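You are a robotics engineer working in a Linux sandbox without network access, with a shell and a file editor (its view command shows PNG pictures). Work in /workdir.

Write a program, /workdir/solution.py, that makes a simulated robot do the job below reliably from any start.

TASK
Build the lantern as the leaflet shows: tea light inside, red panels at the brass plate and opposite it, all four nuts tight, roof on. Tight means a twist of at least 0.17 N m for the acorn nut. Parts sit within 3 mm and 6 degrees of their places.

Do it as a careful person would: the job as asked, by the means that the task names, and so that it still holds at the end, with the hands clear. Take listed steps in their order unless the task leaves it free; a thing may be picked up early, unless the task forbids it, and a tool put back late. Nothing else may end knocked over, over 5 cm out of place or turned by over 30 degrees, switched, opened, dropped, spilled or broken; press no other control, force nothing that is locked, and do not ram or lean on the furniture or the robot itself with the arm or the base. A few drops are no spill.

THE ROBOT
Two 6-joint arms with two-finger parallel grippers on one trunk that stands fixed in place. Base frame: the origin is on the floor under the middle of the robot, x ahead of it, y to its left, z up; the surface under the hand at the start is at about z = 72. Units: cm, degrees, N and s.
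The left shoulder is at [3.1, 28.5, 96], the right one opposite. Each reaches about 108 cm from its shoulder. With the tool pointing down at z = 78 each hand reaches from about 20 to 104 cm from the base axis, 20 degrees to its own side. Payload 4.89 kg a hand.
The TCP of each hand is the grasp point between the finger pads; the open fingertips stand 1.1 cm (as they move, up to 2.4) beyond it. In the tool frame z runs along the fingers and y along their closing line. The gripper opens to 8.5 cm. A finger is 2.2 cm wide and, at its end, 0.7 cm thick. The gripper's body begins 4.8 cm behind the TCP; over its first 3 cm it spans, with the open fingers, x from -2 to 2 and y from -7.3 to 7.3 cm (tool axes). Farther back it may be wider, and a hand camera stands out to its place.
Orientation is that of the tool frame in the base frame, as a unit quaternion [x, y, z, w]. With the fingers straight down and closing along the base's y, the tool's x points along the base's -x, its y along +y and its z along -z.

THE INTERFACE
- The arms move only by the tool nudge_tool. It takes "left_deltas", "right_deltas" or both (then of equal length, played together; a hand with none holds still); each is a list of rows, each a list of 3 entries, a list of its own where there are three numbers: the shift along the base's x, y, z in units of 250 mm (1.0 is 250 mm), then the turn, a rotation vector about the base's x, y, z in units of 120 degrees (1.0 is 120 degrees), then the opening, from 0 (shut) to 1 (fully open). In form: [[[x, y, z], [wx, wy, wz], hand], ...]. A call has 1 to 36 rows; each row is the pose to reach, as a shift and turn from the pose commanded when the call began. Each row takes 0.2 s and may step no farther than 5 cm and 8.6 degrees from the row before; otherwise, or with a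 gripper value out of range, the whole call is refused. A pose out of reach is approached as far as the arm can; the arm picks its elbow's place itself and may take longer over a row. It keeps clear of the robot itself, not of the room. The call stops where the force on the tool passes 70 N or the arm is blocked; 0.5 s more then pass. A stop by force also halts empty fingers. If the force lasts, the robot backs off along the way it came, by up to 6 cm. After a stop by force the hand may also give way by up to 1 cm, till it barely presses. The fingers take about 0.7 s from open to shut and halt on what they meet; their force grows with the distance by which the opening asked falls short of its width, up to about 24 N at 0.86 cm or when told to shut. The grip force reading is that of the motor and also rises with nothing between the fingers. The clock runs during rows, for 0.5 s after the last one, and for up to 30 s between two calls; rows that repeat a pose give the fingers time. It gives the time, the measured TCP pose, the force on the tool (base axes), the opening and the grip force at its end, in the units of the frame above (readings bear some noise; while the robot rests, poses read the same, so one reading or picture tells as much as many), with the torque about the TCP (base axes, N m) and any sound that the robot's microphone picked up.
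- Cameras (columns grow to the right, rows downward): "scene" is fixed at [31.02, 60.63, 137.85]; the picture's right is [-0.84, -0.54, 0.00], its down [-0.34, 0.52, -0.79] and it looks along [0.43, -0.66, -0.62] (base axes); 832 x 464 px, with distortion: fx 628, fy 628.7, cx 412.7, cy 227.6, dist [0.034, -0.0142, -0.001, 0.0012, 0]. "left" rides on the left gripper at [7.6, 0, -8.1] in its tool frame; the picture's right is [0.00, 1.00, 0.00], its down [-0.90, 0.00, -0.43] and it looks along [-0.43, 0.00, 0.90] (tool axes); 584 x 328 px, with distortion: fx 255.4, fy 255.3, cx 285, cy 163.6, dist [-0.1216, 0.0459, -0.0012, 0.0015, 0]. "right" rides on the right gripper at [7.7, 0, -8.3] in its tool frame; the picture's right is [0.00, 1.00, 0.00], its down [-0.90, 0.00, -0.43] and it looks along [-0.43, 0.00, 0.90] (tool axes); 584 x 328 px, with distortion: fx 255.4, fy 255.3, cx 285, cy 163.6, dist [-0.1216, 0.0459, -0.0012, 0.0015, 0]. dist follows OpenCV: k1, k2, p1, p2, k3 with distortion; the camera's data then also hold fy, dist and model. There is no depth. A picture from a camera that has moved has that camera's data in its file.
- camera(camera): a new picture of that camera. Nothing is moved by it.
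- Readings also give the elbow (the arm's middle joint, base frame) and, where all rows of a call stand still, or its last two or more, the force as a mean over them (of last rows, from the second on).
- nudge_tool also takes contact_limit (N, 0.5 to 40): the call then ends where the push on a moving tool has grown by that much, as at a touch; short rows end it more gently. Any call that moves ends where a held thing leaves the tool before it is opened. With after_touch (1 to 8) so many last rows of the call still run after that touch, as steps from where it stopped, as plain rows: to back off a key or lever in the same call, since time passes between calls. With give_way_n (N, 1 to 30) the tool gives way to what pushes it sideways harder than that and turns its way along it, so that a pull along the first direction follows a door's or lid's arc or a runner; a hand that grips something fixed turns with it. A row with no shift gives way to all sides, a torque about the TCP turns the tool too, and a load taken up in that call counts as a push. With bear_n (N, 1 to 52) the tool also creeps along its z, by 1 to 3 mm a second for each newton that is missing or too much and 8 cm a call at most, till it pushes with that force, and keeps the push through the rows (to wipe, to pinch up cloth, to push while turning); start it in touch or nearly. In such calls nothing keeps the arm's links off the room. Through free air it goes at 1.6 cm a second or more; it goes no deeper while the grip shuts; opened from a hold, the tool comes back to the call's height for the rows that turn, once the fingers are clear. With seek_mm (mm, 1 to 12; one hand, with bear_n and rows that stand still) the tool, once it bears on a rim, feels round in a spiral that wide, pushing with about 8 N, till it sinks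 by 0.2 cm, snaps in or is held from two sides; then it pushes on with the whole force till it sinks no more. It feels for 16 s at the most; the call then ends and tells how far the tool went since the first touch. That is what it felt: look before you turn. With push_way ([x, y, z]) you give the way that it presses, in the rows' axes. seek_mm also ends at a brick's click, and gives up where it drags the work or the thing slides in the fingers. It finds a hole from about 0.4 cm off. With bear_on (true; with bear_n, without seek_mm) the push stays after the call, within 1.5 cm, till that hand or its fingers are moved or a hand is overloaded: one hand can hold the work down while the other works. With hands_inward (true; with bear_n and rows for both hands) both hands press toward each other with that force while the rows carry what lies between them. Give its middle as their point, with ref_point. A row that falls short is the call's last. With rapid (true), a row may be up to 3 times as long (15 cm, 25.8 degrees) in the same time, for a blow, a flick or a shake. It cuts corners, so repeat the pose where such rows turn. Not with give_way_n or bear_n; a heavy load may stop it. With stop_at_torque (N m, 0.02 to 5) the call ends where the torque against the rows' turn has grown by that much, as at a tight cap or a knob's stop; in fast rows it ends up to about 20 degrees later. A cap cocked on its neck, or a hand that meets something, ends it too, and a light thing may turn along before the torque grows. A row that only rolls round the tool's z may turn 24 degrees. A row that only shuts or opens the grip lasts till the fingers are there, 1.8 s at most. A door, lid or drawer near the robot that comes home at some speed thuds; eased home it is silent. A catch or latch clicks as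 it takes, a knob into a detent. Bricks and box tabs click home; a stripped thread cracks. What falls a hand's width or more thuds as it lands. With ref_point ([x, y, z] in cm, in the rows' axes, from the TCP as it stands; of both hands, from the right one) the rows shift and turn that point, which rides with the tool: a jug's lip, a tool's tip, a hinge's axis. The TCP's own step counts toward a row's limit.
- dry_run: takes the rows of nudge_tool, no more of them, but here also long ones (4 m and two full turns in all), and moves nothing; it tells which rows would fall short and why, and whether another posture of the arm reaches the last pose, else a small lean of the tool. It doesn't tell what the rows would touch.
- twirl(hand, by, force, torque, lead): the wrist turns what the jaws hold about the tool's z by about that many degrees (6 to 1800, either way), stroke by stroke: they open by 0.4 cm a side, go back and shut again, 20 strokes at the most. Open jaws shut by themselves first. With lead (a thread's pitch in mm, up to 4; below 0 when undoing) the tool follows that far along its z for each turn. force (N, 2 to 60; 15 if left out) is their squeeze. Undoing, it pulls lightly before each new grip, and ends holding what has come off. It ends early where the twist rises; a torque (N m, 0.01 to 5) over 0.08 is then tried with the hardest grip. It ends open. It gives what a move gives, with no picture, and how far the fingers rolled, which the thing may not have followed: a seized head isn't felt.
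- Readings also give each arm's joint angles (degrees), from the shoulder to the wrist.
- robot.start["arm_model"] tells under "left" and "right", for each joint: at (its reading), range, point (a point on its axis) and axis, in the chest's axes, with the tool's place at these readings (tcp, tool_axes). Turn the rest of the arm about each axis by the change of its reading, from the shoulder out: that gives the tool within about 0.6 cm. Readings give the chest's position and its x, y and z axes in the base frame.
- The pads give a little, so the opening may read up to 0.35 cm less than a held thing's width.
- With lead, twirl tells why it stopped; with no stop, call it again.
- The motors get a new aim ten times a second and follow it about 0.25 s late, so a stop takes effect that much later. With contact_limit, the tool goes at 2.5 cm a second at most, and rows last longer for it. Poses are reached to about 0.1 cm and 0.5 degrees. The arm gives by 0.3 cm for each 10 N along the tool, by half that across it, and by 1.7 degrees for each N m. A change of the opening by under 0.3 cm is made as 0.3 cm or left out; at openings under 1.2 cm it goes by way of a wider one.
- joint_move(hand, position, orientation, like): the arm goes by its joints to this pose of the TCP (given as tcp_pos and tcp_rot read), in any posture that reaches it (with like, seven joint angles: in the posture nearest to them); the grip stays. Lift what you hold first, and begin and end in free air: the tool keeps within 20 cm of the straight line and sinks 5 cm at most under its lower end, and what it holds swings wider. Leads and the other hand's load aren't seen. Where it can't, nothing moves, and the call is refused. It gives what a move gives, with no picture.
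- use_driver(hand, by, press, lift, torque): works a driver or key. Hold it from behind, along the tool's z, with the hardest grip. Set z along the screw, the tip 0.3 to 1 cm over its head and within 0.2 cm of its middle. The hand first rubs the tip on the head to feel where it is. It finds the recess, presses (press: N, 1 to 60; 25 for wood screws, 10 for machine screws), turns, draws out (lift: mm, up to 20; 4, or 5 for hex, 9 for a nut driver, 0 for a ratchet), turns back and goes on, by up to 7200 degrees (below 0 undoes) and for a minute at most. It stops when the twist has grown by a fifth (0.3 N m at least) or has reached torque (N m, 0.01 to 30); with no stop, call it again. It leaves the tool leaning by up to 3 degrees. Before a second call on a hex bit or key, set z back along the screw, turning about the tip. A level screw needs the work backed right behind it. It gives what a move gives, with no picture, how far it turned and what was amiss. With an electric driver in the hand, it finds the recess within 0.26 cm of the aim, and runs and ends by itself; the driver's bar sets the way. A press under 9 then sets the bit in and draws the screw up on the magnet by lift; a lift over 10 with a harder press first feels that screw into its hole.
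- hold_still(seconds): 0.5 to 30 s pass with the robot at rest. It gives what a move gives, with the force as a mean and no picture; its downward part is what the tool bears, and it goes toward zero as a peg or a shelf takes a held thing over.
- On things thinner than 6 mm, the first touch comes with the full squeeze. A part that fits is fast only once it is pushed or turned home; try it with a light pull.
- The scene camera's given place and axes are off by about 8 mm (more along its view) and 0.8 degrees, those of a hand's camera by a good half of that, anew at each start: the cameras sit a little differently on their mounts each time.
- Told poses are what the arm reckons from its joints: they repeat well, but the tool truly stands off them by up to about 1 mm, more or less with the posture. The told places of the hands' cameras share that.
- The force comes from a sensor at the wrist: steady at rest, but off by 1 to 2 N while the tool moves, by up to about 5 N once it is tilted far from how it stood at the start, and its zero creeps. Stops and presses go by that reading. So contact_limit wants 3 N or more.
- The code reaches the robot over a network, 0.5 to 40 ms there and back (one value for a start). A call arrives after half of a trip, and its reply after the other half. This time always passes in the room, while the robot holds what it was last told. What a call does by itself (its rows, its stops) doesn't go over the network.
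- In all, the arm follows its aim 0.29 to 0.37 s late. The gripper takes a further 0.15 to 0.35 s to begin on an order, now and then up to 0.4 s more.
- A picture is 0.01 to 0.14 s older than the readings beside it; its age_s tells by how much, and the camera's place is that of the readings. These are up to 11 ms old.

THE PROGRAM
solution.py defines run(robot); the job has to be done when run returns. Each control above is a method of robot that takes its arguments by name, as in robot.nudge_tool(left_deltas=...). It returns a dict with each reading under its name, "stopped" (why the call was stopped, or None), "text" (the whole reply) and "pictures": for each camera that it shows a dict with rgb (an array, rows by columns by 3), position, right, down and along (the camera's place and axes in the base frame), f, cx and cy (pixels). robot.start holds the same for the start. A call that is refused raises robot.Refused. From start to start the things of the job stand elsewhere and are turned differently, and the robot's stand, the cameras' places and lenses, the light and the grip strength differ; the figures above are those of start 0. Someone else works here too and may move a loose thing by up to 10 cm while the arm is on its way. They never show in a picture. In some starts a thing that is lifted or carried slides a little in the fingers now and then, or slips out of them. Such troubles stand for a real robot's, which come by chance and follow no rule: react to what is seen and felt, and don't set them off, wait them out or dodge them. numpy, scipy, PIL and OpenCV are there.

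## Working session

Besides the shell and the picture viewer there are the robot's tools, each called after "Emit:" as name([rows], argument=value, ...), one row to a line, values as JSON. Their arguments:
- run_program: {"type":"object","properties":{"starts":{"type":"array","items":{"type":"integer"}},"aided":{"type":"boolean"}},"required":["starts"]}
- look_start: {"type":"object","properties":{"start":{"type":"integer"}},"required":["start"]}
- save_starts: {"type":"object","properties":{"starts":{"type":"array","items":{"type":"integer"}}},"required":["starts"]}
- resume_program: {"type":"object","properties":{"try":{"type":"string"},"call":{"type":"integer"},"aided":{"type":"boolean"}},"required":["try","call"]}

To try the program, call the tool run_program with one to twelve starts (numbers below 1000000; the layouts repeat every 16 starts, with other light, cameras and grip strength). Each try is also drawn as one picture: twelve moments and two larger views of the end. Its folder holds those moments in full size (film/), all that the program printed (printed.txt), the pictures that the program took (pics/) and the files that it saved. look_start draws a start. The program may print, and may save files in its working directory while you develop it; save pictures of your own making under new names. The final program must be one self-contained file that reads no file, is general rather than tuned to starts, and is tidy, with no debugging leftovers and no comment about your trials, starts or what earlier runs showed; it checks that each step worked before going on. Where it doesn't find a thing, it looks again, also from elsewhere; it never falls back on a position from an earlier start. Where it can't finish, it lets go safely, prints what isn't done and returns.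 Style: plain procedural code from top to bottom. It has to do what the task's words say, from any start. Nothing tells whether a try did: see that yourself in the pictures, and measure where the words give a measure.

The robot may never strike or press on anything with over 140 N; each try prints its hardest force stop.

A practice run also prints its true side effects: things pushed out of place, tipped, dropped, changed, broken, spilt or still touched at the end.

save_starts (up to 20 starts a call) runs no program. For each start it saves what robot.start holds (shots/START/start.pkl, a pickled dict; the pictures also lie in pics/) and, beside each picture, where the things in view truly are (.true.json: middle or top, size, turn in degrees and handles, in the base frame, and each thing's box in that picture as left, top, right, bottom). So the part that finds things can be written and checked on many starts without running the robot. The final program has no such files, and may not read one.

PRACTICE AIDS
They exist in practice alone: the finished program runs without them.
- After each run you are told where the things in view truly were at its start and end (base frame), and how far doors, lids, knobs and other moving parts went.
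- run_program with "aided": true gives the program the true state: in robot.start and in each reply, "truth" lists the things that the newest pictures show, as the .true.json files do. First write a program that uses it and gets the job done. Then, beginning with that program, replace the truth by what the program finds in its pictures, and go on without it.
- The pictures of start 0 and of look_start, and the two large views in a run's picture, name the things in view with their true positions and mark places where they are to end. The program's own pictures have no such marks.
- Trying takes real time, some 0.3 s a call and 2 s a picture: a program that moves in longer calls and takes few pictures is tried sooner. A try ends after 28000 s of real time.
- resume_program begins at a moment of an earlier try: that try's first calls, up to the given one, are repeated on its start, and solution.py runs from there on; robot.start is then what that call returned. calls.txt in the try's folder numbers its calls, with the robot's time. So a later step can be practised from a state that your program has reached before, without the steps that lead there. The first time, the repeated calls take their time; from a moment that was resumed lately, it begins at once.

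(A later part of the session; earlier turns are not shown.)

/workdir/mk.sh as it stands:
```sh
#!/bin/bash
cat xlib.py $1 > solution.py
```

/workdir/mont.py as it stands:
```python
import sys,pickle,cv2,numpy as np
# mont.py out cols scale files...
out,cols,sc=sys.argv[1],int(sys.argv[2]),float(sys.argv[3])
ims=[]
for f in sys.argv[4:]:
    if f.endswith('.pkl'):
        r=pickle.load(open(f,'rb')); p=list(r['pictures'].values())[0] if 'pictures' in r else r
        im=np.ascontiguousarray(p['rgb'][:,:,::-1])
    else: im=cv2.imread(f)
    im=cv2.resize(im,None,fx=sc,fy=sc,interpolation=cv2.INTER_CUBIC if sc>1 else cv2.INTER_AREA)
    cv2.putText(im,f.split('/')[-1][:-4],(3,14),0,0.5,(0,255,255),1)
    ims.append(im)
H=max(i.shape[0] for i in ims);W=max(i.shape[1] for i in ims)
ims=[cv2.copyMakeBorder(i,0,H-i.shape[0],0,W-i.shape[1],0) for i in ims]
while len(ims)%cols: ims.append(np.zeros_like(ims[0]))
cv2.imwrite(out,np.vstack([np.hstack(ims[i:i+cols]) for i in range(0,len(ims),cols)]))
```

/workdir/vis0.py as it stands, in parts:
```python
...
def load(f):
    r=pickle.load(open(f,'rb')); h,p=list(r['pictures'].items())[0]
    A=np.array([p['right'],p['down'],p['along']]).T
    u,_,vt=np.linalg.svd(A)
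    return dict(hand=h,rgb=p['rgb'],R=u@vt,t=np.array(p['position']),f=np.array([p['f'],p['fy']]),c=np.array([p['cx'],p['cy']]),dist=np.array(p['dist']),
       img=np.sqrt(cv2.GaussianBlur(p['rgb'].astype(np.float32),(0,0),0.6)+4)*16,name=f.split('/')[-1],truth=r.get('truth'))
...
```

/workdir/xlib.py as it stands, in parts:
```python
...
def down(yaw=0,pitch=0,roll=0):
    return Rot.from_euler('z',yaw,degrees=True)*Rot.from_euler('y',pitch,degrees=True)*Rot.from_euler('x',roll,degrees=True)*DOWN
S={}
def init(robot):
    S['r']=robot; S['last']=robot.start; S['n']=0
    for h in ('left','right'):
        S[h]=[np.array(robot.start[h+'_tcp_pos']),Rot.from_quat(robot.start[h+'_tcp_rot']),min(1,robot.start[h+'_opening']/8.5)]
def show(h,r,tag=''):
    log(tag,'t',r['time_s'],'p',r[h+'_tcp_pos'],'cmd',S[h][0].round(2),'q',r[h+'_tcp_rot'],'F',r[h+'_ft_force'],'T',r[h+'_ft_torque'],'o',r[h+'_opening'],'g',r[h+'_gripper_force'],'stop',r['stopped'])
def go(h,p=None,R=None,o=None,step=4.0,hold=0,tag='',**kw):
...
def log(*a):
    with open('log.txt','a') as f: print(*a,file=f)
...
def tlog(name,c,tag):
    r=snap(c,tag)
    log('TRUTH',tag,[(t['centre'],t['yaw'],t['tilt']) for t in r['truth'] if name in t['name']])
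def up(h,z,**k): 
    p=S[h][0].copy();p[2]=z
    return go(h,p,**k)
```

Emit:
run_program(starts=[2], aided=true)

```text
start 2: the program ran to its end; ended at 107 s after 67 calls; force stops 0; side effects: none; picture: runs/006_start2/film.png
truly, at the start (base frame, cm): electric tea light middle [64.5, -27.7, 74.7], turned -90.0 degrees; grooved post middle [64.0, 6.8, 77.7], turned -90.0 degrees; grooved post middle [70.0, 6.8, 77.7], turned -90.0 degrees; grooved post middle [76.0, 6.8, 77.7], turned -90.0 degrees; grooved post middle [82.0, 6.8, 77.7], turned -90.0 degrees; star panel middle [64.0, 18.3, 77.3], turned -90.0 degrees; star panel middle [76.0, 18.3, 77.3], turned -90.0 degrees; tree panel middle [70.0, 18.3, 77.3], turned -90.0 degrees; tree panel middle [82.0, 18.3, 77.3], turned -90.0 degrees; top frame middle [78.0, -35.2, 74.5], turned -90.0 degrees; lantern roof middle [63.0, -36.1, 75.4], turned -143.0 degrees; acorn nut middle [59.3, -21.8, 74.1], turned 135.0 degrees; acorn nut middle [73.2, -26.2, 74.1], turned 3.0 degrees; acorn nut middle [75.5, -18.3, 74.1], turned 158.0 degrees; acorn nut middle [80.8, -19.1, 74.1], turned -155.0 degrees; lantern base middle [71.0, -8.2, 79.0], turned -90.0 degrees
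truly, at the end (base frame, cm): electric tea light middle [71.1, -8.1, 75.9], turned -90.0 degrees; grooved post middle [66.2, -3.3, 78.9], turned -90.0 degrees; grooved post middle [66.2, -12.9, 78.9], turned -90.0 degrees; grooved post middle [75.9, -3.3, 78.9], turned -90.0 degrees; grooved post middle [75.8, -12.9, 78.9], turned -90.0 degrees; star panel middle [64.0, 18.3, 77.3], turned -90.0 degrees; star panel middle [76.0, 18.3, 77.3], turned -90.0 degrees; tree panel middle [70.0, 18.3, 77.3], turned -90.0 degrees; tree panel middle [82.0, 18.3, 77.3], turned -90.0 degrees; top frame middle [78.0, -35.2, 74.5], turned -90.0 degrees; lantern roof middle [63.0, -36.1, 75.4], turned -143.0 degrees; acorn nut middle [59.3, -21.8, 74.1], turned 135.0 degrees; acorn nut middle [73.2, -26.2, 74.1], turned 3.0 degrees; acorn nut middle [75.5, -18.3, 74.1], turned 158.0 degrees; acorn nut middle [80.8, -19.1, 74.1], turned -155.0 degrees; lantern base middle [71.0, -8.2, 79.0], turned -90.0 degrees
```

```bash
cd /workdir; d=$(ls -d runs/*|tail -1); grep -v "^ t" $d/log.txt | grep -v -E "^(left|right|chest)" | cut -c1-260; python3 mont.py v/a.png 3 1 $d/{tea_held,tea_over,tea_in,post_held0,post_over0,post_in3}.pkl
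```

```text
grip tea t 7.0 p [64.52, -27.7, 76.01] cmd [ 64.5 -27.7  76. ] q [0.0, 1.0, -0.001, 0.001] F [0.0, 0.5, 0.9] T [-0.06, 0.03, 0.01] o 3.63 g 33.3 stop None
TRUTH tea_held [([64.4, -27.7, 90.7], -90.0, 0)]
TRUTH tea_over [([71.0, -8.1, 77.3], -90.0, 0)]
tea down t 13.9 p [71.04, -8.16, 77.19] cmd [71.04 -8.16 77.19] q [0.0, 1.0, -0.001, 0.001] F [0.5, 0.2, 2.4] T [0.0, 0.05, 0.02] o 3.63 g 33.6 stop stopped in row 7 (right hand): the force on the tool changed by as much as was asked; the commanded pose now li
TRUTH tea_in [([71.0, -8.1, 75.9], -90.0, 0)]
grip post t 25.7 p [82.04, 6.8, 81.95] cmd [82.   6.8 81.9] q [0.001, 1.0, 0.0, 0.001] F [-0.2, 0.0, 0.1] T [0.04, -0.02, 0.0] o 2.01 g 33.7 stop None
TRUTH post_held0 [([64.0, 6.8, 77.7], -90.0, 0), ([70.0, 6.8, 77.7], -90.0, 0), ([76.0, 6.8, 77.7], -90.0, 0), ([81.9, 6.8, 92.7], -90.0, 0)]
TRUTH post_over0 [([64.0, 6.8, 77.7], -90.0, 0), ([70.0, 6.8, 77.7], -90.0, 0), ([76.0, 6.8, 77.7], -90.0, 0), ([75.7, -13.0, 90.6], -90.0, 0)]
post start t 33.0 p [75.77, -12.96, 92.0] cmd [ 75.8 -13.   92. ] q [0.001, 1.0, 0.0, 0.0] F [-0.5, 0.2, -0.4] T [-0.02, -0.06, 0.0] o 2.01 g 34.1 stop None
post down t 37.6 p [75.79, -13.01, 83.15] cmd [ 75.79 -13.01  83.15] q [0.001, 1.0, 0.0, 0.001] F [0.0, 0.9, 1.5] T [-0.13, -0.01, 0.01] o 2.01 g 33.9 stop stopped in row 10 (left hand): the force on the tool changed by as much as was asked; the commanded pose
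TRUTH post_in0 [([64.0, 6.8, 77.7], -90.0, 0), ([70.0, 6.8, 77.7], -90.0, 0), ([76.0, 6.8, 77.7], -90.0, 0), ([75.8, -13.0, 78.9], -90.0, 0)]
grip post t 46.5 p [75.85, 6.9, 80.87] cmd [76.   6.8 81.9] q [0.001, 1.0, -0.001, 0.001] F [-0.4, -0.7, 0.8] T [-0.09, -0.06, -0.01] o 2.01 g 34.1 stop None
TRUTH post_held1 [([64.0, 6.8, 77.7], -90.0, 0), ([70.0, 6.8, 77.7], -90.0, 0), ([76.0, 6.9, 92.8], -90.0, 0), ([75.8, -13.0, 78.9], -90.0, 0)]
TRUTH post_over1 [([64.0, 6.8, 77.7], -90.0, 0), ([70.0, 6.8, 77.7], -90.0, 0), ([75.9, -3.3, 90.6], -90.0, 0), ([75.8, -13.0, 78.9], -90.0, 0)]
post start t 53.0 p [75.76, -3.33, 90.9] cmd [75.9 -3.4 92. ] q [0.001, 1.0, 0.0, 0.001] F [-0.5, 0.2, 0.0] T [-0.02, -0.08, -0.02] o 2.01 g 33.5 stop None
post down t 57.7 p [75.78, -3.31, 82.05] cmd [75.78 -3.31 82.05] q [0.001, 1.0, 0.0, 0.002] F [-0.2, 0.8, 1.0] T [-0.12, -0.08, -0.01] o 2.01 g 34.2 stop stopped in row 10 (left hand): the force on the tool changed by as much as was asked; the commanded pose n
TRUTH post_in1 [([64.0, 6.8, 77.7], -90.0, 0), ([70.0, 6.8, 77.7], -90.0, 0), ([75.9, -3.3, 78.9], -90.0, 0), ([75.8, -12.9, 78.9], -90.0, 0)]
grip post t 66.0 p [69.97, 6.82, 81.88] cmd [70.   6.8 81.9] q [0.001, 1.0, -0.003, -0.003] F [-0.3, 0.8, 0.0] T [-0.1, -0.03, 0.0] o 2.01 g 33.8 stop None
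TRUTH post_held2 [([64.0, 6.8, 77.7], -90.0, 0), ([70.0, 6.8, 92.8], -90.0, 0), ([75.9, -3.3, 78.9], -90.0, 0), ([75.8, -12.9, 78.9], -90.0, 0)]
TRUTH post_over2 [([64.0, 6.8, 77.7], -90.0, 0), ([66.2, -12.9, 90.6], -90.0, 0), ([75.9, -3.3, 78.9], -90.0, 0), ([75.8, -12.9, 78.9], -90.0, 0)]
post start t 73.2 p [66.21, -12.84, 91.96] cmd [ 66.2  -12.85  92.  ] q [0.001, 1.0, -0.003, -0.003] F [-0.2, 0.4, 0.1] T [-0.15, -0.04, 0.0] o 2.01 g 33.9 stop None
post down t 77.8 p [66.2, -12.88, 83.07] cmd [ 66.2  -12.88  83.07] q [0.001, 1.0, -0.003, -0.003] F [0.5, -0.7, 2.3] T [-0.08, 0.04, -0.01] o 2.01 g 33.9 stop stopped in row 10 (left hand): the force on the tool changed by as much as was asked; the commanded 
TRUTH post_in2 [([64.0, 6.8, 77.7], -90.0, 0), ([66.2, -12.9, 78.9], -90.0, 0), ([75.9, -3.3, 78.9], -90.0, 0), ([75.8, -12.9, 78.9], -90.0, 0)]
grip post t 86.5 p [64.03, 6.9, 81.9] cmd [64.   6.8 81.9] q [-0.004, 1.0, 0.0, 0.001] F [0.1, 0.3, -0.1] T [-0.1, 0.03, 0.01] o 2.01 g 33.9 stop None
TRUTH post_held3 [([64.0, 6.9, 92.8], -90.0, 0), ([66.2, -12.9, 78.9], -90.0, 0), ([75.9, -3.3, 78.9], -90.0, 0), ([75.8, -12.9, 78.9], -90.0, 0)]
TRUTH post_over3 [([66.0, -3.4, 90.6], -90.0, 0), ([66.2, -12.9, 78.9], -90.0, 0), ([75.9, -3.3, 78.9], -90.0, 0), ([75.8, -12.9, 78.9], -90.0, 0)]
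post start t 91.8 p [65.93, -3.34, 94.2] cmd [65.93 -3.34 94.2 ] q [-0.004, 1.0, 0.0, 0.001] F [0.0, 1.4, 0.9] T [-0.2, -0.01, -0.01] o 2.01 g 33.8 stop stopped in row 4 (left hand): the force on the tool changed by as much as was asked; the commanded pose now
seek t 101.7 p [66.18, -3.33, 86.19] cmd [65.93 -3.34 94.2 ] q [-0.002, 1.0, 0.002, 0.001] F [-0.2, 0.7, 0.0] T [-0.1, -0.01, -0.01] o 2.01 g 33.7 stop None
time_s: 101.7
the left tool went since the first touch: [0.19, 0.0, -8.0]
post down t 104.0 p [66.18, -3.31, 83.12] cmd [66.18 -3.31 83.12] q [-0.002, 1.0, 0.002, 0.002] F [0.0, 0.3, 1.4] T [-0.09, -0.06, -0.02] o 2.01 g 33.7 stop stopped in row 5 (left hand): the force on the tool changed by as much as was asked; the commanded pose
TRUTH post_in3 [([66.2, -3.3, 78.9], -90.0, 0), ([66.2, -12.9, 78.9], -90.0, 0), ([75.9, -3.3, 78.9], -90.0, 0), ([75.8, -12.9, 78.9], -90.0, 0)]
```

View /workdir/v/a.png

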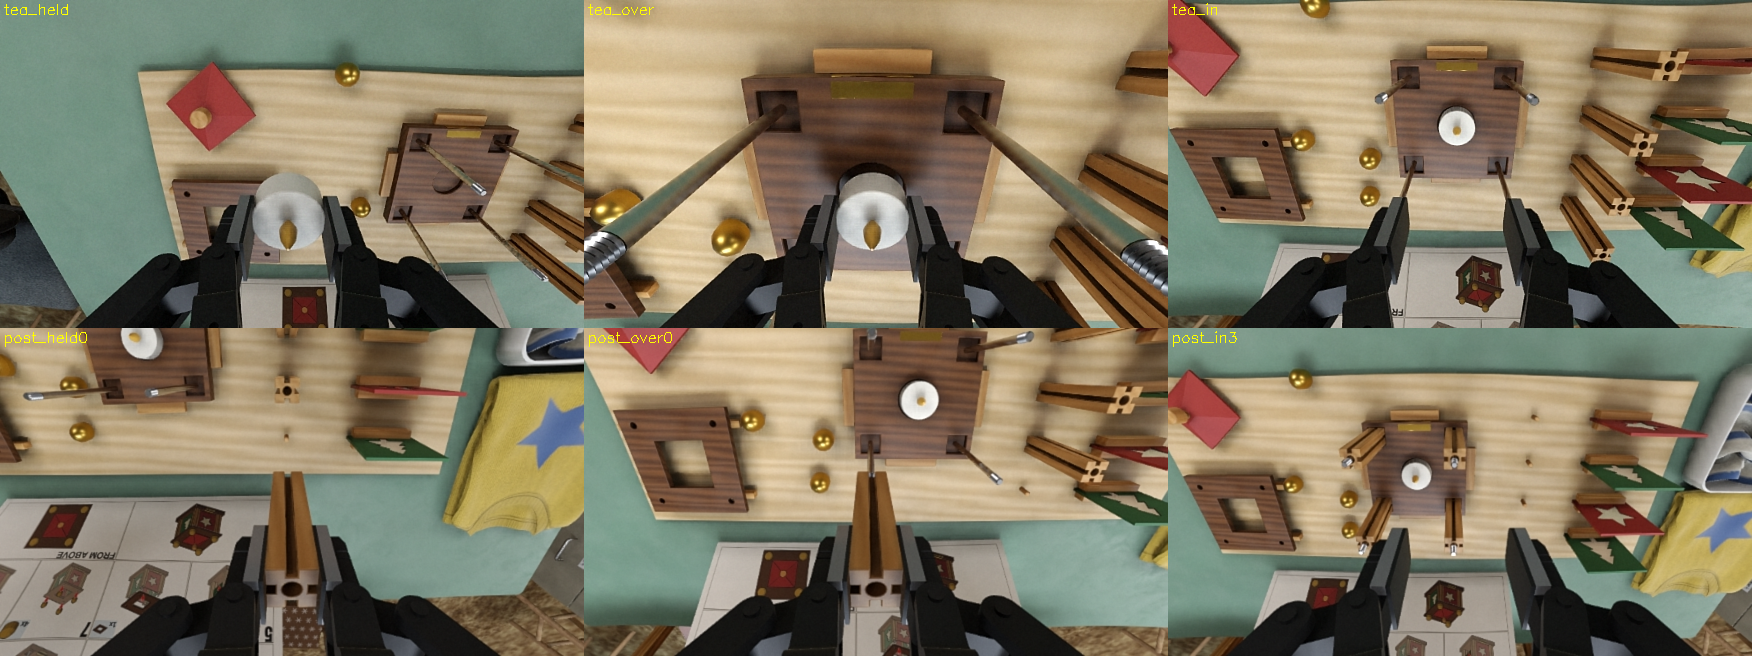

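```bash
cd /workdir; d=$(ls -d runs/*|tail -1); grep -v -E "^(left|right|chest|TRUTH)" $d/log.txt | sed -n '8,24p' | sed -e 's/q \[[^]]*\]//' -e 's/T \[[^]]*\]//' | cut -c1-420; grep -o "the commanded pose.*" $d/log.txt
```

```text
tea down t 13.9 p [71.04, -8.16, 77.19] cmd [71.04 -8.16 77.19]  F [0.5, 0.2, 2.4]  o 3.63 g 33.6 stop stopped in row 7 (right hand): the force on the tool changed by as much as was asked; the commanded pose now lies on the row's line, as far along as the tool got
 t 15.2 p [71.04, -8.16, 77.18] cmd [71.04 -8.16 77.19]  F [0.5, 0.0, 1.2]  o 5.01 g 0.1 stop None
 t 16.8 p [71.02, -8.19, 92.05] cmd [71.04 -8.16 92.  ]  F [-0.3, 0.0, 0.5]  o 5.01 g 0.0 stop None
 t 19.1 p [59.99, -35.0, 99.96] cmd [ 60. -35. 100.]  F [-0.4, 0.2, 0.5]  o 5.01 g 0.0 stop None
 t 21.8 p [81.94, 6.79, 98.45] cmd [82.   6.8 98.5]  F [0.2, 1.0, -0.8]  o 4.53 g 0.0 stop None
 t 23.5 p [82.04, 6.8, 81.95] cmd [82.   6.8 81.9]  F [0.0, 0.2, 0.0]  o 4.53 g 0.1 stop None
grip post t 25.7 p [82.04, 6.8, 81.95] cmd [82.   6.8 81.9]  F [-0.2, 0.0, 0.1]  o 2.01 g 33.7 stop None
 t 27.3 p [81.91, 6.84, 96.93] cmd [82.   6.8 97. ]  F [-0.2, 1.1, -0.2]  o 2.01 g 34.0 stop None
 t 29.3 p [75.76, -12.97, 97.0] cmd [ 75.8 -13.   97. ]  F [-0.2, 0.8, -0.2]  o 2.01 g 33.5 stop None
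 t 30.2 p [75.74, -12.98, 94.8] cmd [ 75.8 -13.   94.8]  F [-0.9, 1.2, -0.8]  o 2.01 g 34.0 stop None
post start t 33.0 p [75.77, -12.96, 92.0] cmd [ 75.8 -13.   92. ]  F [-0.5, 0.2, -0.4]  o 2.01 g 34.1 stop None
post down t 37.6 p [75.79, -13.01, 83.15] cmd [ 75.79 -13.01  83.15]  F [0.0, 0.9, 1.5]  o 2.01 g 33.9 stop stopped in row 10 (left hand): the force on the tool changed by as much as was asked; the commanded pose now lies on the row's line, as far along as the tool got
 t 39.0 p [75.8, -13.01, 83.15] cmd [ 75.79 -13.01  83.15]  F [-0.2, 0.9, 0.6]  o 4.53 g 0.0 stop None
 t 40.7 p [75.67, -12.9, 97.45] cmd [ 75.79 -13.01  98.5 ]  F [-0.2, 0.2, -0.4]  o 4.53 g 0.0 stop None
 t 42.6 p [75.86, 6.93, 97.42] cmd [76.   6.8 98.5]  F [0.2, 0.8, -0.1]  o 4.53 g 0.0 stop None
 t 44.3 p [75.83, 6.9, 80.87] cmd [76.   6.8 81.9]  F [-0.5, 0.4, 0.6]  o 4.53 g 0.0 stop None
grip post t 46.5 p [75.85, 6.9, 80.87] cmd [76.   6.8 81.9]  F [-0.4, -0.7, 0.8]  o 2.01 g 34.1 stop None
the commanded pose now lies on the row's line, as far along as the tool got
the commanded pose now lies on the row's line, as far along as the tool got
the commanded pose now lies on the row's line, as far along as the tool got
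the commanded pose now lies on the row's line, as far along as the tool got
the commanded pose now lies on the row's line, as far along as the tool got
the commanded pose now lies on the row's line, as far along as the tool got
```

```bash
cd /workdir
python3 - <<'E'
import pickle,numpy as np
for s in [0,2,5,7,12,13]:
    d=pickle.load(open(f'/workdir/shots/{s}/start.pkl','rb'))
    for h in ('left','right'):
        m=d['arm_model'][h];P=np.array(m['point']+[m['tcp']])
        print(s,h,P[0],np.linalg.norm(np.diff(P,axis=0),axis=1).round(2),d['chest position'],m['at'])
E
```

```text
0 left [ 6. 42.  0.] [13.8   0.   44.47 39.2  12.71 14.15 14.2 ] [-0.0, 0.02, 95.98] [11.96, 4.41, 0.0, 102.3, 106.77, 90.01, 11.88]
0 right [  6. -42.   0.] [13.8   0.   44.47 39.2  12.71 14.15 14.21] [-0.0, 0.02, 95.98] [-1.88, 10.82, 0.0, 97.23, 108.09, 90.02, -1.74]
2 left [ 6. 42.  0.] [13.8   0.   44.47 39.2  12.69 14.14 14.21] [-0.01, 0.01, 96.0] [12.74, 20.87, 0.0, 88.93, 109.85, 90.0, 12.72]
2 right [  6. -42.   0.] [13.8   0.   44.47 39.2  12.7  14.14 14.2 ] [-0.01, 0.01, 96.0] [-7.26, 19.77, 0.0, 85.14, 104.98, 90.11, -7.24]
5 left [ 6. 42.  0.] [13.8   0.   44.47 39.2  12.7  14.14 14.2 ] [-0.01, 0.01, 96.0] [-0.07, 10.27, 0.0, 98.16, 108.47, 89.95, -0.09]
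5 right [  6. -42.   0.] [13.8   0.   44.47 39.2  12.7  14.14 14.21] [-0.01, 0.01, 96.0] [9.67, 0.93, 0.0, 100.48, 101.42, 89.99, 9.73]
7 left [ 6. 42.  0.] [13.8   0.   44.47 39.21 12.7  14.14 14.2 ] [-0.0, -0.0, 95.99] [-4.48, -1.65, 0.0, 108.7, 107.1, 90.07, -4.57]
7 right [  6. -42.   0.] [13.8   0.   44.48 39.2  12.7  14.14 14.2 ] [-0.0, -0.0, 95.99] [7.85, 14.71, 0.0, 93.58, 108.32, 90.0, 7.86]
12 left [ 6. 42.  0.] [13.8   0.   44.47 39.2  12.7  14.15 14.2 ] [0.01, 0.01, 96.0] [-54.34, -14.96, 0.0, 125.36, 110.33, 89.99, -54.3]
12 right [  6. -42.   0.] [13.8   0.   44.47 39.2  12.7  14.14 14.21] [0.01, 0.01, 96.0] [14.78, 9.15, 0.0, 103.01, 112.17, 90.0, 14.9]
13 left [ 6. 42.  0.] [13.8   0.   44.47 39.2  12.7  14.15 14.2 ] [0.0, -0.0, 95.98] [-6.92, 7.75, 0.0, 98.77, 106.52, 89.95, -6.91]
13 right [  6. -42.   0.] [13.79  0.   44.47 39.2  12.7  14.15 14.2 ] [0.0, -0.0, 95.98] [11.47, 11.14, 0.0, 95.54, 106.66, 90.01, 11.56]
```

```bash
cd /workdir; cat >> xlib.py <<'E'
def sync(h,r):
    S[h]=[np.array(r[h+'_tcp_pos']),Rot.from_quat(r[h+'_tcp_rot']),min(1,r[h+'_opening']/8.5)]
def brief(r):
    return ' | '.join(l for l in r['text'].split('\n') if not l.startswith(('left_','right_','chest','left j','right j')))
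E
cat > e5.py <<'E'
def run(robot):
    init(robot)
    B=np.array([71,-8.2,0])
    h='left'
    S[h][1]=down()
    for i,(x,T,yaw,off) in enumerate([(-7,[4.8,0,0],90,[0,0,0]),(5,[-4.8,0,0],90,[0.1,0,0]),(-1,[0,-4.8,0],0,[0.1,0,0]),(11,[0,4.8,0],0,[0,0.15,0])]):
        P=B+[x,26.5,0]
        go(h,P+[0,0,94],down(90),2.5); up(h,81.7); go(h,o=0,tag='grip panel')
        up(h,94); tlog('panel',h,'pan_held%d'%i)
        T=B+T+off
        go(h,T+[0,0,94.5],down(yaw)); up(h,93.2); tlog('panel',h,'pan_over%d'%i)
        r=up(h,91,contact_limit=4,step=.3,tag='pan start')
        if r['stopped']:
            r=go(h,bear_n=5,seek_mm=3,tag='seek'); log(brief(r))
            S[h][0]=np.array(r[h+'_tcp_pos'])
        r=up(h,82,contact_limit=8,step=1,tag='pan down')
        go(h,o=2.0); up(h,94); tlog('panel',h,'pan_in%d'%i)
    go(h,[55,35,102],down())
    h='right'
    G=np.array([0,-4.75,0])
    go(h,B+[7,-27,90]+G,down(),5.2); up(h,75.9); go(h,o=0,tag='grip frame'); up(h,90,tag='lifted'); tlog('frame',h,'fr_held')
    go(h,B+G+[0,0,90]); up(h,87.8); tlog('frame',h,'fr_over')
    r=up(h,84,contact_limit=6,step=.3,tag='fr down')
    go(h,o=5); up(h,92); tlog('frame',h,'fr_in')
    go(h,[73.2,-26.2,92],down(),4); up(h,75.6); go(h,o=0,tag='grip nut'); up(h,90); tlog('nut',h,'nut_held')
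    go(h,B+[-4.8,-4.8,90]); tlog('nut',h,'nut_over')
    r=up(h,86,contact_limit=3,step=.2,tag='nut down'); tlog('nut',h,'nut_on')
    r=robot.twirl(hand=h,by=720,lead=1.0,torque=0.25); show(h,r,'twirl'); log(brief(r)); log(r.keys()); tlog('nut',h,'nut_tw')
E
./mk.sh e5.py
```

```text
(no output)
```

Emit:
resume_program(try="runs/006_start2", call=67, aided=true)

```text
start 2: the program ran to its end; ended at 225 s after 77 calls; force stops 1, the hardest at 70 N; side effects: lantern base is still touched; picture: runs/007_start2/film.png
truly, at the start (base frame, cm): electric tea light middle [64.5, -27.7, 74.7], turned -90.0 degrees; grooved post middle [64.0, 6.8, 77.7], turned -90.0 degrees; grooved post middle [70.0, 6.8, 77.7], turned -90.0 degrees; grooved post middle [76.0, 6.8, 77.7], turned -90.0 degrees; grooved post middle [82.0, 6.8, 77.7], turned -90.0 degrees; star panel middle [64.0, 18.3, 77.3], turned -90.0 degrees; star panel middle [76.0, 18.3, 77.3], turned -90.0 degrees; tree panel middle [70.0, 18.3, 77.3], turned -90.0 degrees; tree panel middle [82.0, 18.3, 77.3], turned -90.0 degrees; top frame middle [78.0, -35.2, 74.5], turned -90.0 degrees; lantern roof middle [63.0, -36.1, 75.4], turned -143.0 degrees; acorn nut middle [59.3, -21.8, 74.1], turned 135.0 degrees; acorn nut middle [73.2, -26.2, 74.1], turned 3.0 degrees; acorn nut middle [75.5, -18.3, 74.1], turned 158.0 degrees; acorn nut middle [80.8, -19.1, 74.1], turned -155.0 degrees; lantern base middle [71.0, -8.2, 79.0], turned -90.0 degrees
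truly, at the end (base frame, cm): electric tea light middle [71.1, -8.1, 75.9], turned -90.0 degrees; grooved post middle [66.2, -3.3, 78.9], turned -90.0 degrees; grooved post middle [66.2, -13.0, 78.9], turned -91.0 degrees; grooved post middle [75.8, -3.4, 78.9], turned -93.0 degrees; grooved post middle [75.8, -13.0, 78.9], turned -89.0 degrees; star panel middle [75.7, -8.2, 79.1], turned -90.0 degrees; star panel middle [66.2, -8.2, 79.1], turned -90.0 degrees; tree panel middle [71.1, -13.1, 79.1], turned 180.0 degrees; tree panel middle [70.9, -3.3, 79.1], turned 180.0 degrees; top frame middle [71.0, -8.2, 84.1], turned -90.0 degrees; lantern roof middle [63.0, -36.1, 75.4], turned -143.0 degrees; acorn nut middle [59.3, -21.8, 74.1], turned 135.0 degrees; acorn nut middle [73.2, -26.4, 74.1], turned 4.0 degrees; acorn nut middle [75.5, -18.3, 74.1], turned 158.0 degrees; acorn nut middle [80.8, -19.1, 74.1], turned -155.0 degrees; lantern base middle [71.0, -8.2, 79.0], turned -90.0 degrees
```

```bash
cd /workdir; cat > lg.sh <<'E'
#!/bin/bash
d=$(ls -d runs/*|tail -1)
grep -v "^ t" $d/log.txt | sed -e 's/cmd \[[^]]*\]//' -e 's/: the force on the tool changed.*//' -e 's/stop None//' | cut -c1-${1:-260}
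E
chmod +x lg.sh; ./lg.sh | grep -v -E "TRUTH pan_(held|over)"; d=$(ls -d runs/*|tail -1); python3 mont.py v/a.png 3 1 $d/{pan_held0,pan_over0,pan_over2,pan_in3,fr_held,fr_over,nut_held,nut_over,nut_tw}.pkl
```

```text
grip panel t 113.2 p [63.99, 18.31, 81.67]  q [-0.707, 0.707, 0.001, -0.002] F [0.8, 0.5, -0.5] T [-0.07, -0.01, -0.04] o 0.27 g 28.1 
pan start t 119.9 p [75.81, -8.31, 92.13]  q [0.707, -0.707, -0.002, 0.003] F [0.2, -0.2, 0.2] T [-0.13, -0.07, -0.01] o 0.27 g 28.4 stop stopped in row 7 (left hand)
seek t 129.6 p [75.72, -8.25, 84.64]  q [-0.706, 0.708, 0.0, 0.003] F [-0.4, 1.0, -0.2] T [-0.15, -0.1, -0.01] o 0.27 g 29.3 
time_s: 129.6 | the left tool went since the first touch: [-0.06, 0.05, -7.52]
pan down t 131.2 p [75.73, -8.23, 83.51]  q [-0.706, 0.708, -0.001, 0.002] F [0.4, 0.9, 0.9] T [-0.19, 0.05, -0.01] o 0.27 g 28.9 stop stopped in row 3 (left hand)
TRUTH pan_in0 [([75.7, -8.2, 79.1], -90.0, 0), ([76.0, 18.3, 77.3], -90.0, 0), ([70.0, 18.3, 77.3], -90.0, 0), ([82.0, 18.3, 77.3], -90.0, 0)]
grip panel t 139.0 p [76.01, 18.32, 81.67]  q [0.708, -0.706, -0.002, 0.001] F [0.7, 1.4, -0.3] T [-0.19, 0.03, -0.02] o 0.27 g 28.4 
pan start t 146.2 p [66.32, -8.21, 90.97]  q [0.709, -0.705, -0.002, 0.001] F [-0.1, 0.1, 0.4] T [-0.01, -0.02, -0.02] o 0.27 g 28.5 
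pan down t 150.2 p [66.28, -8.14, 83.48]  q [0.709, -0.705, -0.002, 0.001] F [-0.2, 1.2, 1.7] T [-0.17, 0.01, -0.01] o 0.27 g 28.9 stop stopped in row 9 (left hand)
TRUTH pan_in1 [([75.7, -8.2, 79.1], -90.0, 0), ([66.2, -8.2, 79.1], -90.0, 0), ([70.0, 18.3, 77.3], -90.0, 0), ([82.0, 18.3, 77.3], -90.0, 0)]
grip panel t 158.1 p [70.02, 18.27, 81.62]  q [-0.706, 0.708, 0.001, 0.001] F [-0.1, 0.4, 0.8] T [-0.07, -0.01, -0.01] o 0.27 g 28.3 
pan start t 166.0 p [71.06, -13.04, 90.93]  q [0.001, 1.0, 0.001, 0.0] F [-0.3, 0.3, 0.6] T [-0.05, -0.04, -0.01] o 0.27 g 28.8 
pan down t 170.0 p [71.09, -13.06, 83.43]  q [0.001, 1.0, 0.0, 0.001] F [-0.1, 1.2, 1.3] T [-0.19, -0.06, -0.01] o 0.27 g 28.3 stop stopped in row 9 (left hand)
TRUTH pan_in2 [([75.7, -8.2, 79.1], -90.0, 0), ([66.2, -8.2, 79.1], -90.0, 0), ([71.1, -13.1, 79.1], 180.0, 0), ([82.0, 18.3, 77.3], -90.0, 0)]
grip panel t 178.8 p [82.08, 18.34, 81.72]  q [-0.707, 0.708, -0.001, -0.001] F [0.4, 0.6, -0.1] T [-0.1, 0.04, -0.01] o 0.27 g 28.7 
pan start t 186.8 p [71.02, -3.26, 91.04]  q [0.001, 1.0, 0.0, -0.003] F [0.1, 0.4, -0.2] T [-0.06, 0.01, -0.01] o 0.27 g 29.1 
pan down t 190.8 p [70.97, -3.26, 83.52]  q [0.001, 1.0, 0.0, -0.001] F [-0.8, 0.7, 1.5] T [-0.16, -0.08, -0.03] o 0.27 g 28.7 stop stopped in row 9 (left hand)
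TRUTH pan_in3 [([75.7, -8.2, 79.1], -90.0, 0), ([66.2, -8.2, 79.1], -90.0, 0), ([71.1, -13.1, 79.1], 180.0, 0), ([70.9, -3.3, 79.1], 180.0, 0)]
grip frame t 201.8 p [77.99, -39.92, 75.93]  q [0.0, 1.0, -0.002, 0.001] F [-0.2, 0.2, 0.9] T [-0.05, -0.03, 0.02] o 3.48 g 33.5 
lifted t 203.3 p [77.98, -39.92, 89.94]  q [0.0, 1.0, -0.002, 0.0] F [-0.3, -0.3, -0.6] T [-0.02, -0.02, 0.0] o 3.48 g 33.4 
TRUTH fr_held [([78.0, -35.2, 88.6], -90.0, 0)]
TRUTH fr_over [([71.0, -8.1, 86.4], -90.0, 0)]
fr down t 209.3 p [71.04, -12.94, 85.52]  q [0.001, 1.0, 0.0, 0.0] F [-0.5, 0.0, 2.5] T [-0.05, -0.12, 0.01] o 3.48 g 33.7 stop stopped in row 11 (right hand)
TRUTH fr_in [([71.0, -8.2, 84.1], -90.0, 0)]
grip nut t 216.1 p [73.22, -26.41, 76.48]  q [0.0, 1.0, -0.011, -0.001] F [-2.5, 1.9, 5.4] T [0.03, -0.01, -0.01] o 2.4 g 33.2 stop stopped in row 1 (right hand): the force on the tool passed its limit at 70 N (the readings are from after the stop); the comman
TRUTH nut_held [([59.3, -21.8, 74.1], 135.0, 0), ([73.2, -26.4, 74.1], 4.0, 0), ([75.5, -18.3, 74.1], 158.0, 0), ([80.8, -19.1, 74.1], -155.0, 0)]
TRUTH nut_over [([59.3, -21.8, 74.1], 135.0, 0), ([73.2, -26.4, 74.1], 4.0, 0), ([75.5, -18.3, 74.1], 158.0, 0), ([80.8, -19.1, 74.1], -155.0, 0)]
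nut down t 222.5 p [66.22, -13.04, 87.59]  q [0.0, 1.0, -0.01, -0.001] F [-0.5, 0.0, 1.6] T [0.0, -0.02, 0.02] o 0.0 g 26.9 stop stopped in row 14 (right hand)
TRUTH nut_on [([59.3, -21.8, 74.1], 135.0, 0), ([73.2, -26.4, 74.1], 4.0, 0), ([75.5, -18.3, 74.1], 158.0, 0), ([80.8, -19.1, 74.1], -155.0, 0)]
twirl t 224.8 p [66.22, -13.04, 87.59]  q [0.0, 1.0, -0.01, -0.001] F [-0.4, 0.0, 0.6] T [0.02, -0.04, 0.03] o 0.0 g 27.0 stop the jaws are shut, and hold nothing
time_s: 224.8 | stops so far: 1, the hardest at 70 N | fingers rolled: 0.0 | strokes: 0 | stopped: the jaws are shut, and hold nothing
dict_keys(['stopped', 'text', 'time_s', 'left_tcp_pos', 'left_tcp_rot', 'left_ft_force', 'left_mean force', 'left_ft_torque', 'left_opening', 'left_gripper_force', 'left_joint angles', 'left_elbow', 'right_tcp_pos', 'right_tcp_rot', 'right_ft_force', 'right_me
TRUTH nut_tw [([59.3, -21.8, 74.1], 135.0, 0), ([73.2, -26.4, 74.1], 4.0, 0), ([75.5, -18.3, 74.1], 158.0, 0), ([80.8, -19.1, 74.1], -155.0, 0)]
```

View /workdir/v/a.png

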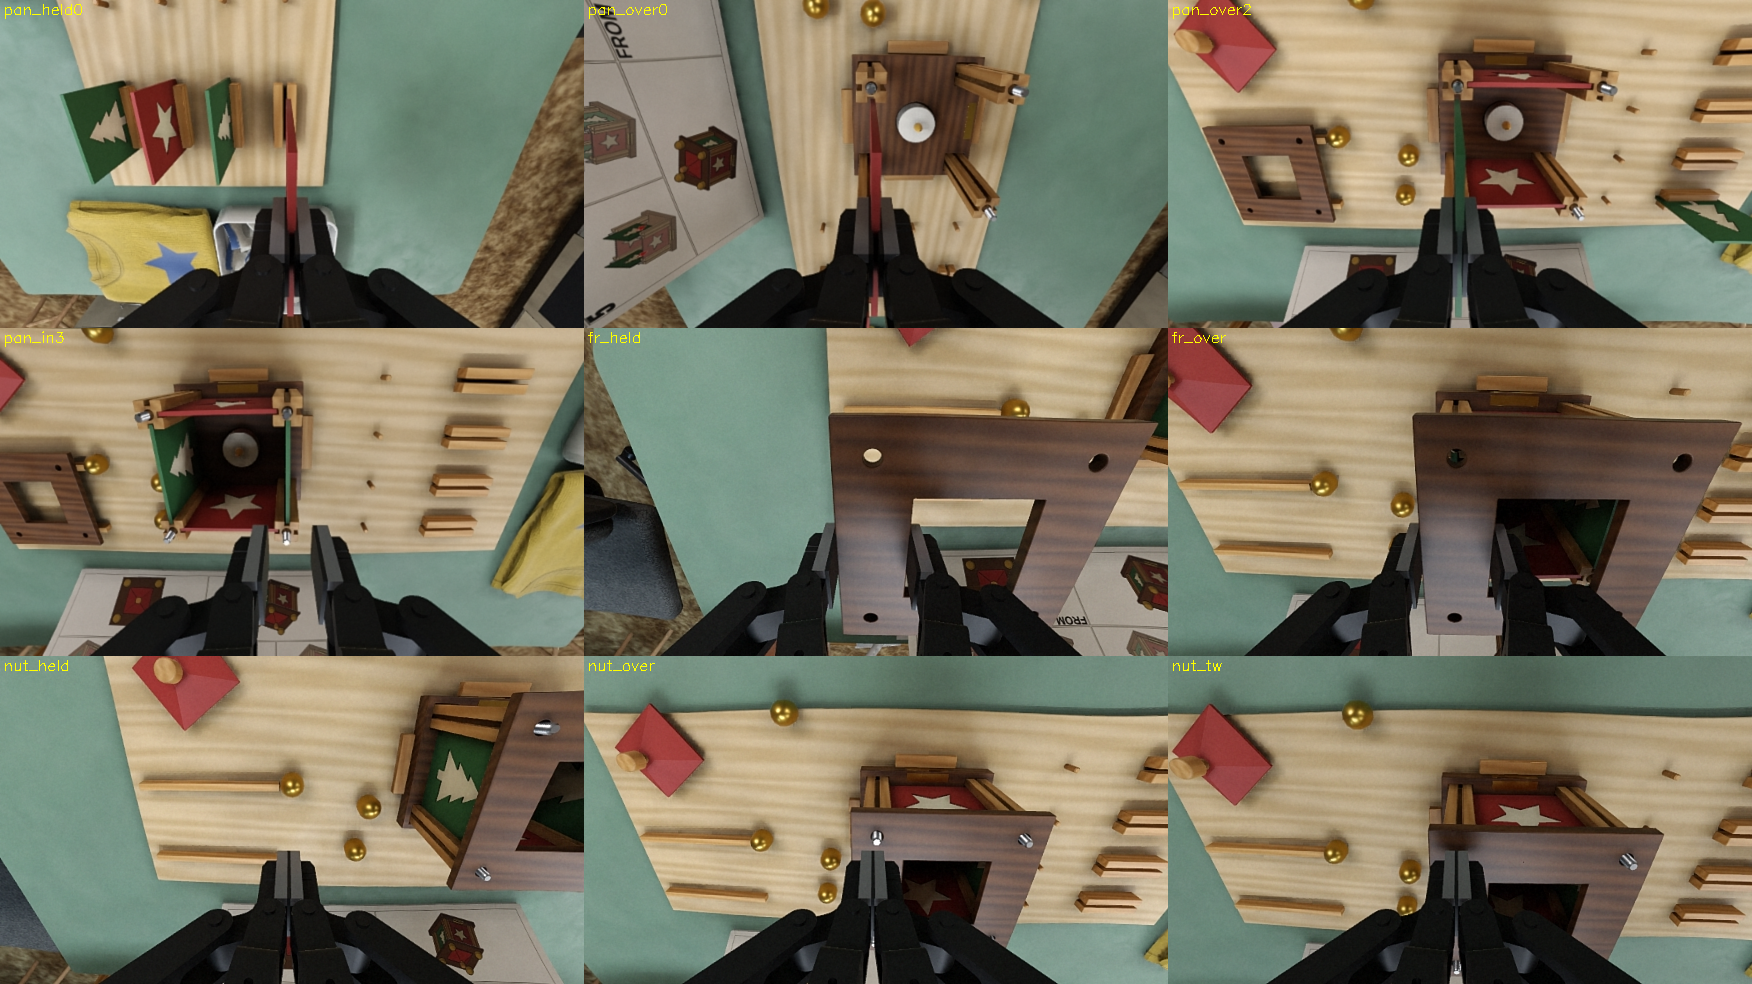

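```bash
cd /workdir
awk '$2>208 && $2<217' runs/007_start2/calls.txt
```

```text
130 209.3 s nudge_tool
131 210.6 s nudge_tool
132 211.8 s nudge_tool
133 211.8 s camera
134 213.3 s nudge_tool
135 215.0 s nudge_tool
136 216.1 s nudge_tool
```

```bash
cd /workdir; cat > e6.py <<'E'
def run(robot):
    B=np.array([71,-8.2,0])
    robot.start=robot.hold_still(seconds=0.5)
    init(robot)
    h='right'
    S[h][1]=down()
    for i,(N,yaw,T,kw) in enumerate([([73.2,-26.2],90,[-4.8,-4.8],dict(by=360,lead=1.0,torque=0.25)),([59.3,-21.8],0,[-4.8+.15,4.8],dict(by=1800,lead=1.0,torque=0.25))]):
        go(h,N+[92],down(yaw),4); up(h,80); up(h,75.7,contact_limit=6); go(h,o=0,tag='grip nut'); up(h,90); tlog('nut',h,'nut_held%d'%i)
        go(h,B+(T+[90]),down()); tlog('nut',h,'nut_over%d'%i); up(h,88.6)
        r=up(h,86,contact_limit=3,step=.2,tag='nut down'); tlog('nut',h,'nut_on%d'%i)
        for k in range(6):
            r=robot.twirl(hand=h,**kw); show(h,r,'twirl'); log(brief(r)); tlog('nut',h,'nut_tw%d'%i)
            if r['stopped']: break
        sync(h,r); up(h,92,o=4); tlog('nut',h,'nut_done%d'%i)
E
./mk.sh e6.py
```

```text
(no output)
```

Emit:
resume_program(try="runs/007_start2", call=132, aided=true)

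```text
start 2: the program ran to its end; ended at 593 s after 45 calls; force stops 0; side effects: none; picture: runs/008_start2/film.png
truly, at the start (base frame, cm): electric tea light middle [64.5, -27.7, 74.7], turned -90.0 degrees; grooved post middle [64.0, 6.8, 77.7], turned -90.0 degrees; grooved post middle [70.0, 6.8, 77.7], turned -90.0 degrees; grooved post middle [76.0, 6.8, 77.7], turned -90.0 degrees; grooved post middle [82.0, 6.8, 77.7], turned -90.0 degrees; star panel middle [64.0, 18.3, 77.3], turned -90.0 degrees; star panel middle [76.0, 18.3, 77.3], turned -90.0 degrees; tree panel middle [70.0, 18.3, 77.3], turned -90.0 degrees; tree panel middle [82.0, 18.3, 77.3], turned -90.0 degrees; top frame middle [78.0, -35.2, 74.5], turned -90.0 degrees; lantern roof middle [63.0, -36.1, 75.4], turned -143.0 degrees; acorn nut middle [59.3, -21.8, 74.1], turned 135.0 degrees; acorn nut middle [73.2, -26.2, 74.1], turned 3.0 degrees; acorn nut middle [75.5, -18.3, 74.1], turned 158.0 degrees; acorn nut middle [80.8, -19.1, 74.1], turned -155.0 degrees; lantern base middle [71.0, -8.2, 79.0], turned -90.0 degrees
truly, at the end (base frame, cm): electric tea light middle [71.1, -8.1, 75.9], turned -91.0 degrees; grooved post middle [66.3, -3.3, 78.9], turned -91.0 degrees; grooved post middle [66.1, -13.0, 78.9], turned -91.0 degrees; grooved post middle [75.9, -3.5, 78.9], turned -91.0 degrees; grooved post middle [75.8, -13.1, 78.9], turned -91.0 degrees; star panel middle [75.9, -8.4, 79.1], turned -91.0 degrees; star panel middle [66.3, -8.1, 79.1], turned -91.0 degrees; tree panel middle [71.0, -13.1, 79.1], turned 179.0 degrees; tree panel middle [71.1, -3.3, 79.1], turned 179.0 degrees; top frame middle [71.0, -8.2, 84.1], turned -91.0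 degrees; lantern roof middle [63.0, -36.1, 75.4], turned -143.0 degrees; acorn nut middle [66.2, -3.4, 85.7], turned 24.0 degrees; acorn nut middle [66.1, -13.0, 85.7], turned -74.0 degrees; acorn nut middle [75.5, -18.3, 74.1], turned 158.0 degrees; acorn nut middle [80.8, -19.1, 74.1], turned -155.0 degrees; lantern base middle [71.0, -8.2, 79.0], turned -91.0 degrees
```

```bash
cd /workdir; ./lg.sh 330 | sed -e 's/, (\[75.5, -18.3.*//'
```

```text
grip nut t 221.0 p [73.16, -26.23, 75.72]  q [-0.705, 0.709, 0.001, -0.001] F [-0.5, 0.6, 1.4] T [-0.06, -0.06, 0.01] o 2.4 g 33.7 
TRUTH nut_held0 [([59.3, -21.8, 74.1], 135.0, 0), ([73.1, -26.2, 88.4], 4.0, 0)
TRUTH nut_over0 [([59.3, -21.8, 74.1], 135.0, 0), ([66.2, -12.9, 88.4], -86.0, 0)
nut down t 228.3 p [66.19, -13.0, 87.91]  q [-0.002, 1.0, -0.001, -0.001] F [-1.0, 0.1, 0.3] T [-0.02, -0.08, 0.02] o 2.4 g 33.6 stop stopped in row 6 (right hand)
TRUTH nut_on0 [([59.3, -21.8, 74.1], 135.0, 0), ([66.2, -13.0, 86.3], -86.0, 0)
twirl t 258.4 p [66.18, -13.0, 87.86]  q [-0.001, 1.0, 0.002, -0.002] F [0.4, -0.3, 0.4] T [0.04, 0.07, 0.03] o 3.6 g 0.0 
time_s: 258.4 | fingers rolled: 360.0 | strokes: 4
TRUTH nut_tw0 [([59.3, -21.8, 74.1], 135.0, 0), ([66.1, -13.0, 86.2], -86.0, 0)
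twirl t 289.2 p [66.13, -13.0, 87.83]  q [-0.003, 1.0, 0.001, -0.004] F [-0.4, -0.1, 0.4] T [0.01, -0.05, -0.02] o 3.6 g 0.1 
time_s: 289.2 | fingers rolled: 360.0 | strokes: 4
TRUTH nut_tw0 [([59.3, -21.8, 74.1], 135.0, 0), ([66.1, -13.0, 86.1], -85.0, 0)
twirl t 319.6 p [66.14, -13.02, 87.75]  q [-0.005, 1.0, 0.0, -0.008] F [0.2, 0.3, 0.2] T [-0.02, 0.05, 0.01] o 3.6 g 0.0 
time_s: 319.6 | fingers rolled: 360.0 | strokes: 4
TRUTH nut_tw0 [([59.3, -21.8, 74.1], 135.0, 0), ([66.1, -13.0, 86.0], -84.0, 0)
twirl t 350.1 p [66.16, -13.04, 87.73]  q [-0.006, 1.0, -0.002, -0.009] F [0.2, 0.3, 0.3] T [-0.04, 0.04, 0.01] o 3.6 g 0.1 
time_s: 350.1 | fingers rolled: 360.0 | strokes: 4
TRUTH nut_tw0 [([59.3, -21.8, 74.1], 135.0, 0), ([66.1, -13.0, 85.9], -82.0, 0)
twirl t 380.5 p [66.13, -13.02, 87.61]  q [-0.011, 1.0, -0.008, -0.008] F [-0.2, -0.2, 0.4] T [0.03, -0.02, 0.0] o 3.57 g 0.1 
time_s: 380.5 | fingers rolled: 360.0 | strokes: 4
TRUTH nut_tw0 [([59.3, -21.8, 74.1], 135.0, 0), ([66.1, -13.0, 85.8], -79.0, 0)
twirl t 410.3 p [66.22, -13.02, 87.54]  q [-0.012, 1.0, -0.012, -0.005] F [-0.9, 0.2, 0.3] T [-0.04, -0.13, 0.0] o 3.63 g 0.2 
time_s: 410.3 | fingers rolled: 360.0 | strokes: 4
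TRUTH nut_tw0 [([59.3, -21.8, 74.1], 135.0, 0), ([66.1, -13.1, 85.7], -73.0, 0)
TRUTH nut_done0 [([59.3, -21.8, 74.1], 135.0, 0), ([66.1, -13.1, 85.7], -73.0, 0)
grip nut t 418.1 p [59.25, -21.9, 75.71]  q [0.003, 1.0, -0.001, -0.003] F [-0.3, 0.4, 0.0] T [-0.09, -0.01, 0.02] o 2.4 g 33.8 
TRUTH nut_held1 [([59.3, -21.9, 88.4], 135.0, 1), ([66.1, -13.1, 85.7], -73.0, 0)
TRUTH nut_over1 [([66.3, -3.4, 88.4], 135.0, 1), ([66.1, -13.1, 85.7], -73.0, 0)
nut down t 424.0 p [66.36, -3.41, 88.03]  q [0.003, 1.0, -0.001, -0.003] F [-0.6, -0.1, 0.9] T [0.02, -0.12, 0.01] o 2.4 g 34.3 stop stopped in row 6 (right hand)
TRUTH nut_on1 [([66.4, -3.4, 86.4], 135.0, 1), ([66.1, -13.1, 85.7], -73.0, 0)
twirl t 489.4 p [66.26, -3.37, 87.8]  q [0.905, 0.425, 0.005, -0.001] F [-0.5, 0.4, 0.4] T [-0.06, -0.05, 0.01] o 3.69 g 0.0 
time_s: 489.4 | fingers rolled: 1030.0 | strokes: 7
TRUTH nut_tw1 [([66.3, -3.3, 86.0], -174.0, 0), ([66.2, -12.9, 85.7], -73.0, 0)
twirl t 554.3 p [66.22, -3.36, 87.7]  q [0.904, 0.427, 0.002, 0.005] F [-0.6, 0.5, 0.1] T [-0.07, -0.08, 0.0] o 3.6 g 0.1 
time_s: 554.3 | fingers rolled: 900.0 | strokes: 6
TRUTH nut_tw1 [([66.2, -3.3, 85.8], 6.0, 0), ([66.2, -12.9, 85.7], -73.0, 0)
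twirl t 591.5 p [66.23, -3.35, 87.83]  q [0.427, 0.904, -0.001, 0.003] F [-0.2, 0.3, 0.0] T [-0.06, -0.03, 0.01] o 3.63 g 0.0 stop the twist at the wrist rose to the torque asked for
time_s: 591.5 | fingers rolled: 303.0 | strokes: 4 | stopped: the twist at the wrist rose to the torque asked for
TRUTH nut_tw1 [([66.2, -3.4, 85.7], 24.0, 0), ([66.1, -13.0, 85.7], -74.0, 0)
TRUTH nut_done1 [([66.2, -3.4, 85.7], 24.0, 0), ([66.1, -13.0, 85.7], -74.0, 0)
```

```bash
cd /workdir
tail -2 runs/008_start2/calls.txt
cat > e7.py <<'E'
def nutyaw(h):
    r=S['r'].camera(camera=h)
    return [(t['centre'],t['yaw']) for t in r['truth'] if ('nut' in t['name'] and t['centre'][1]<-10 and t['centre'][2]>80) or 'base' in t['name']]
def run(robot):
    B=np.array([71,-8.2,0])
    robot.start=robot.hold_still(seconds=0.5)
    init(robot)
    h='right'
    go(h,B+[-4.8,-4.8,92],down(80),4)
    up(h,87.3); r=go(h,o=0,hold=2); log('Y',80,r[h+'_ft_torque'],nutyaw(h))
    for y in list(range(70,-90,-10)):
        r=go(h,R=down(y),hold=3); log('Y',y,r[h+'_ft_torque'],r[h+'_ft_force'],nutyaw(h),brief(r)[12:])
    go(h,o=4); log(nutyaw(h))
E
./mk.sh e7.py
```

```text
176 593.3 s nudge_tool
177 593.4 s camera
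```

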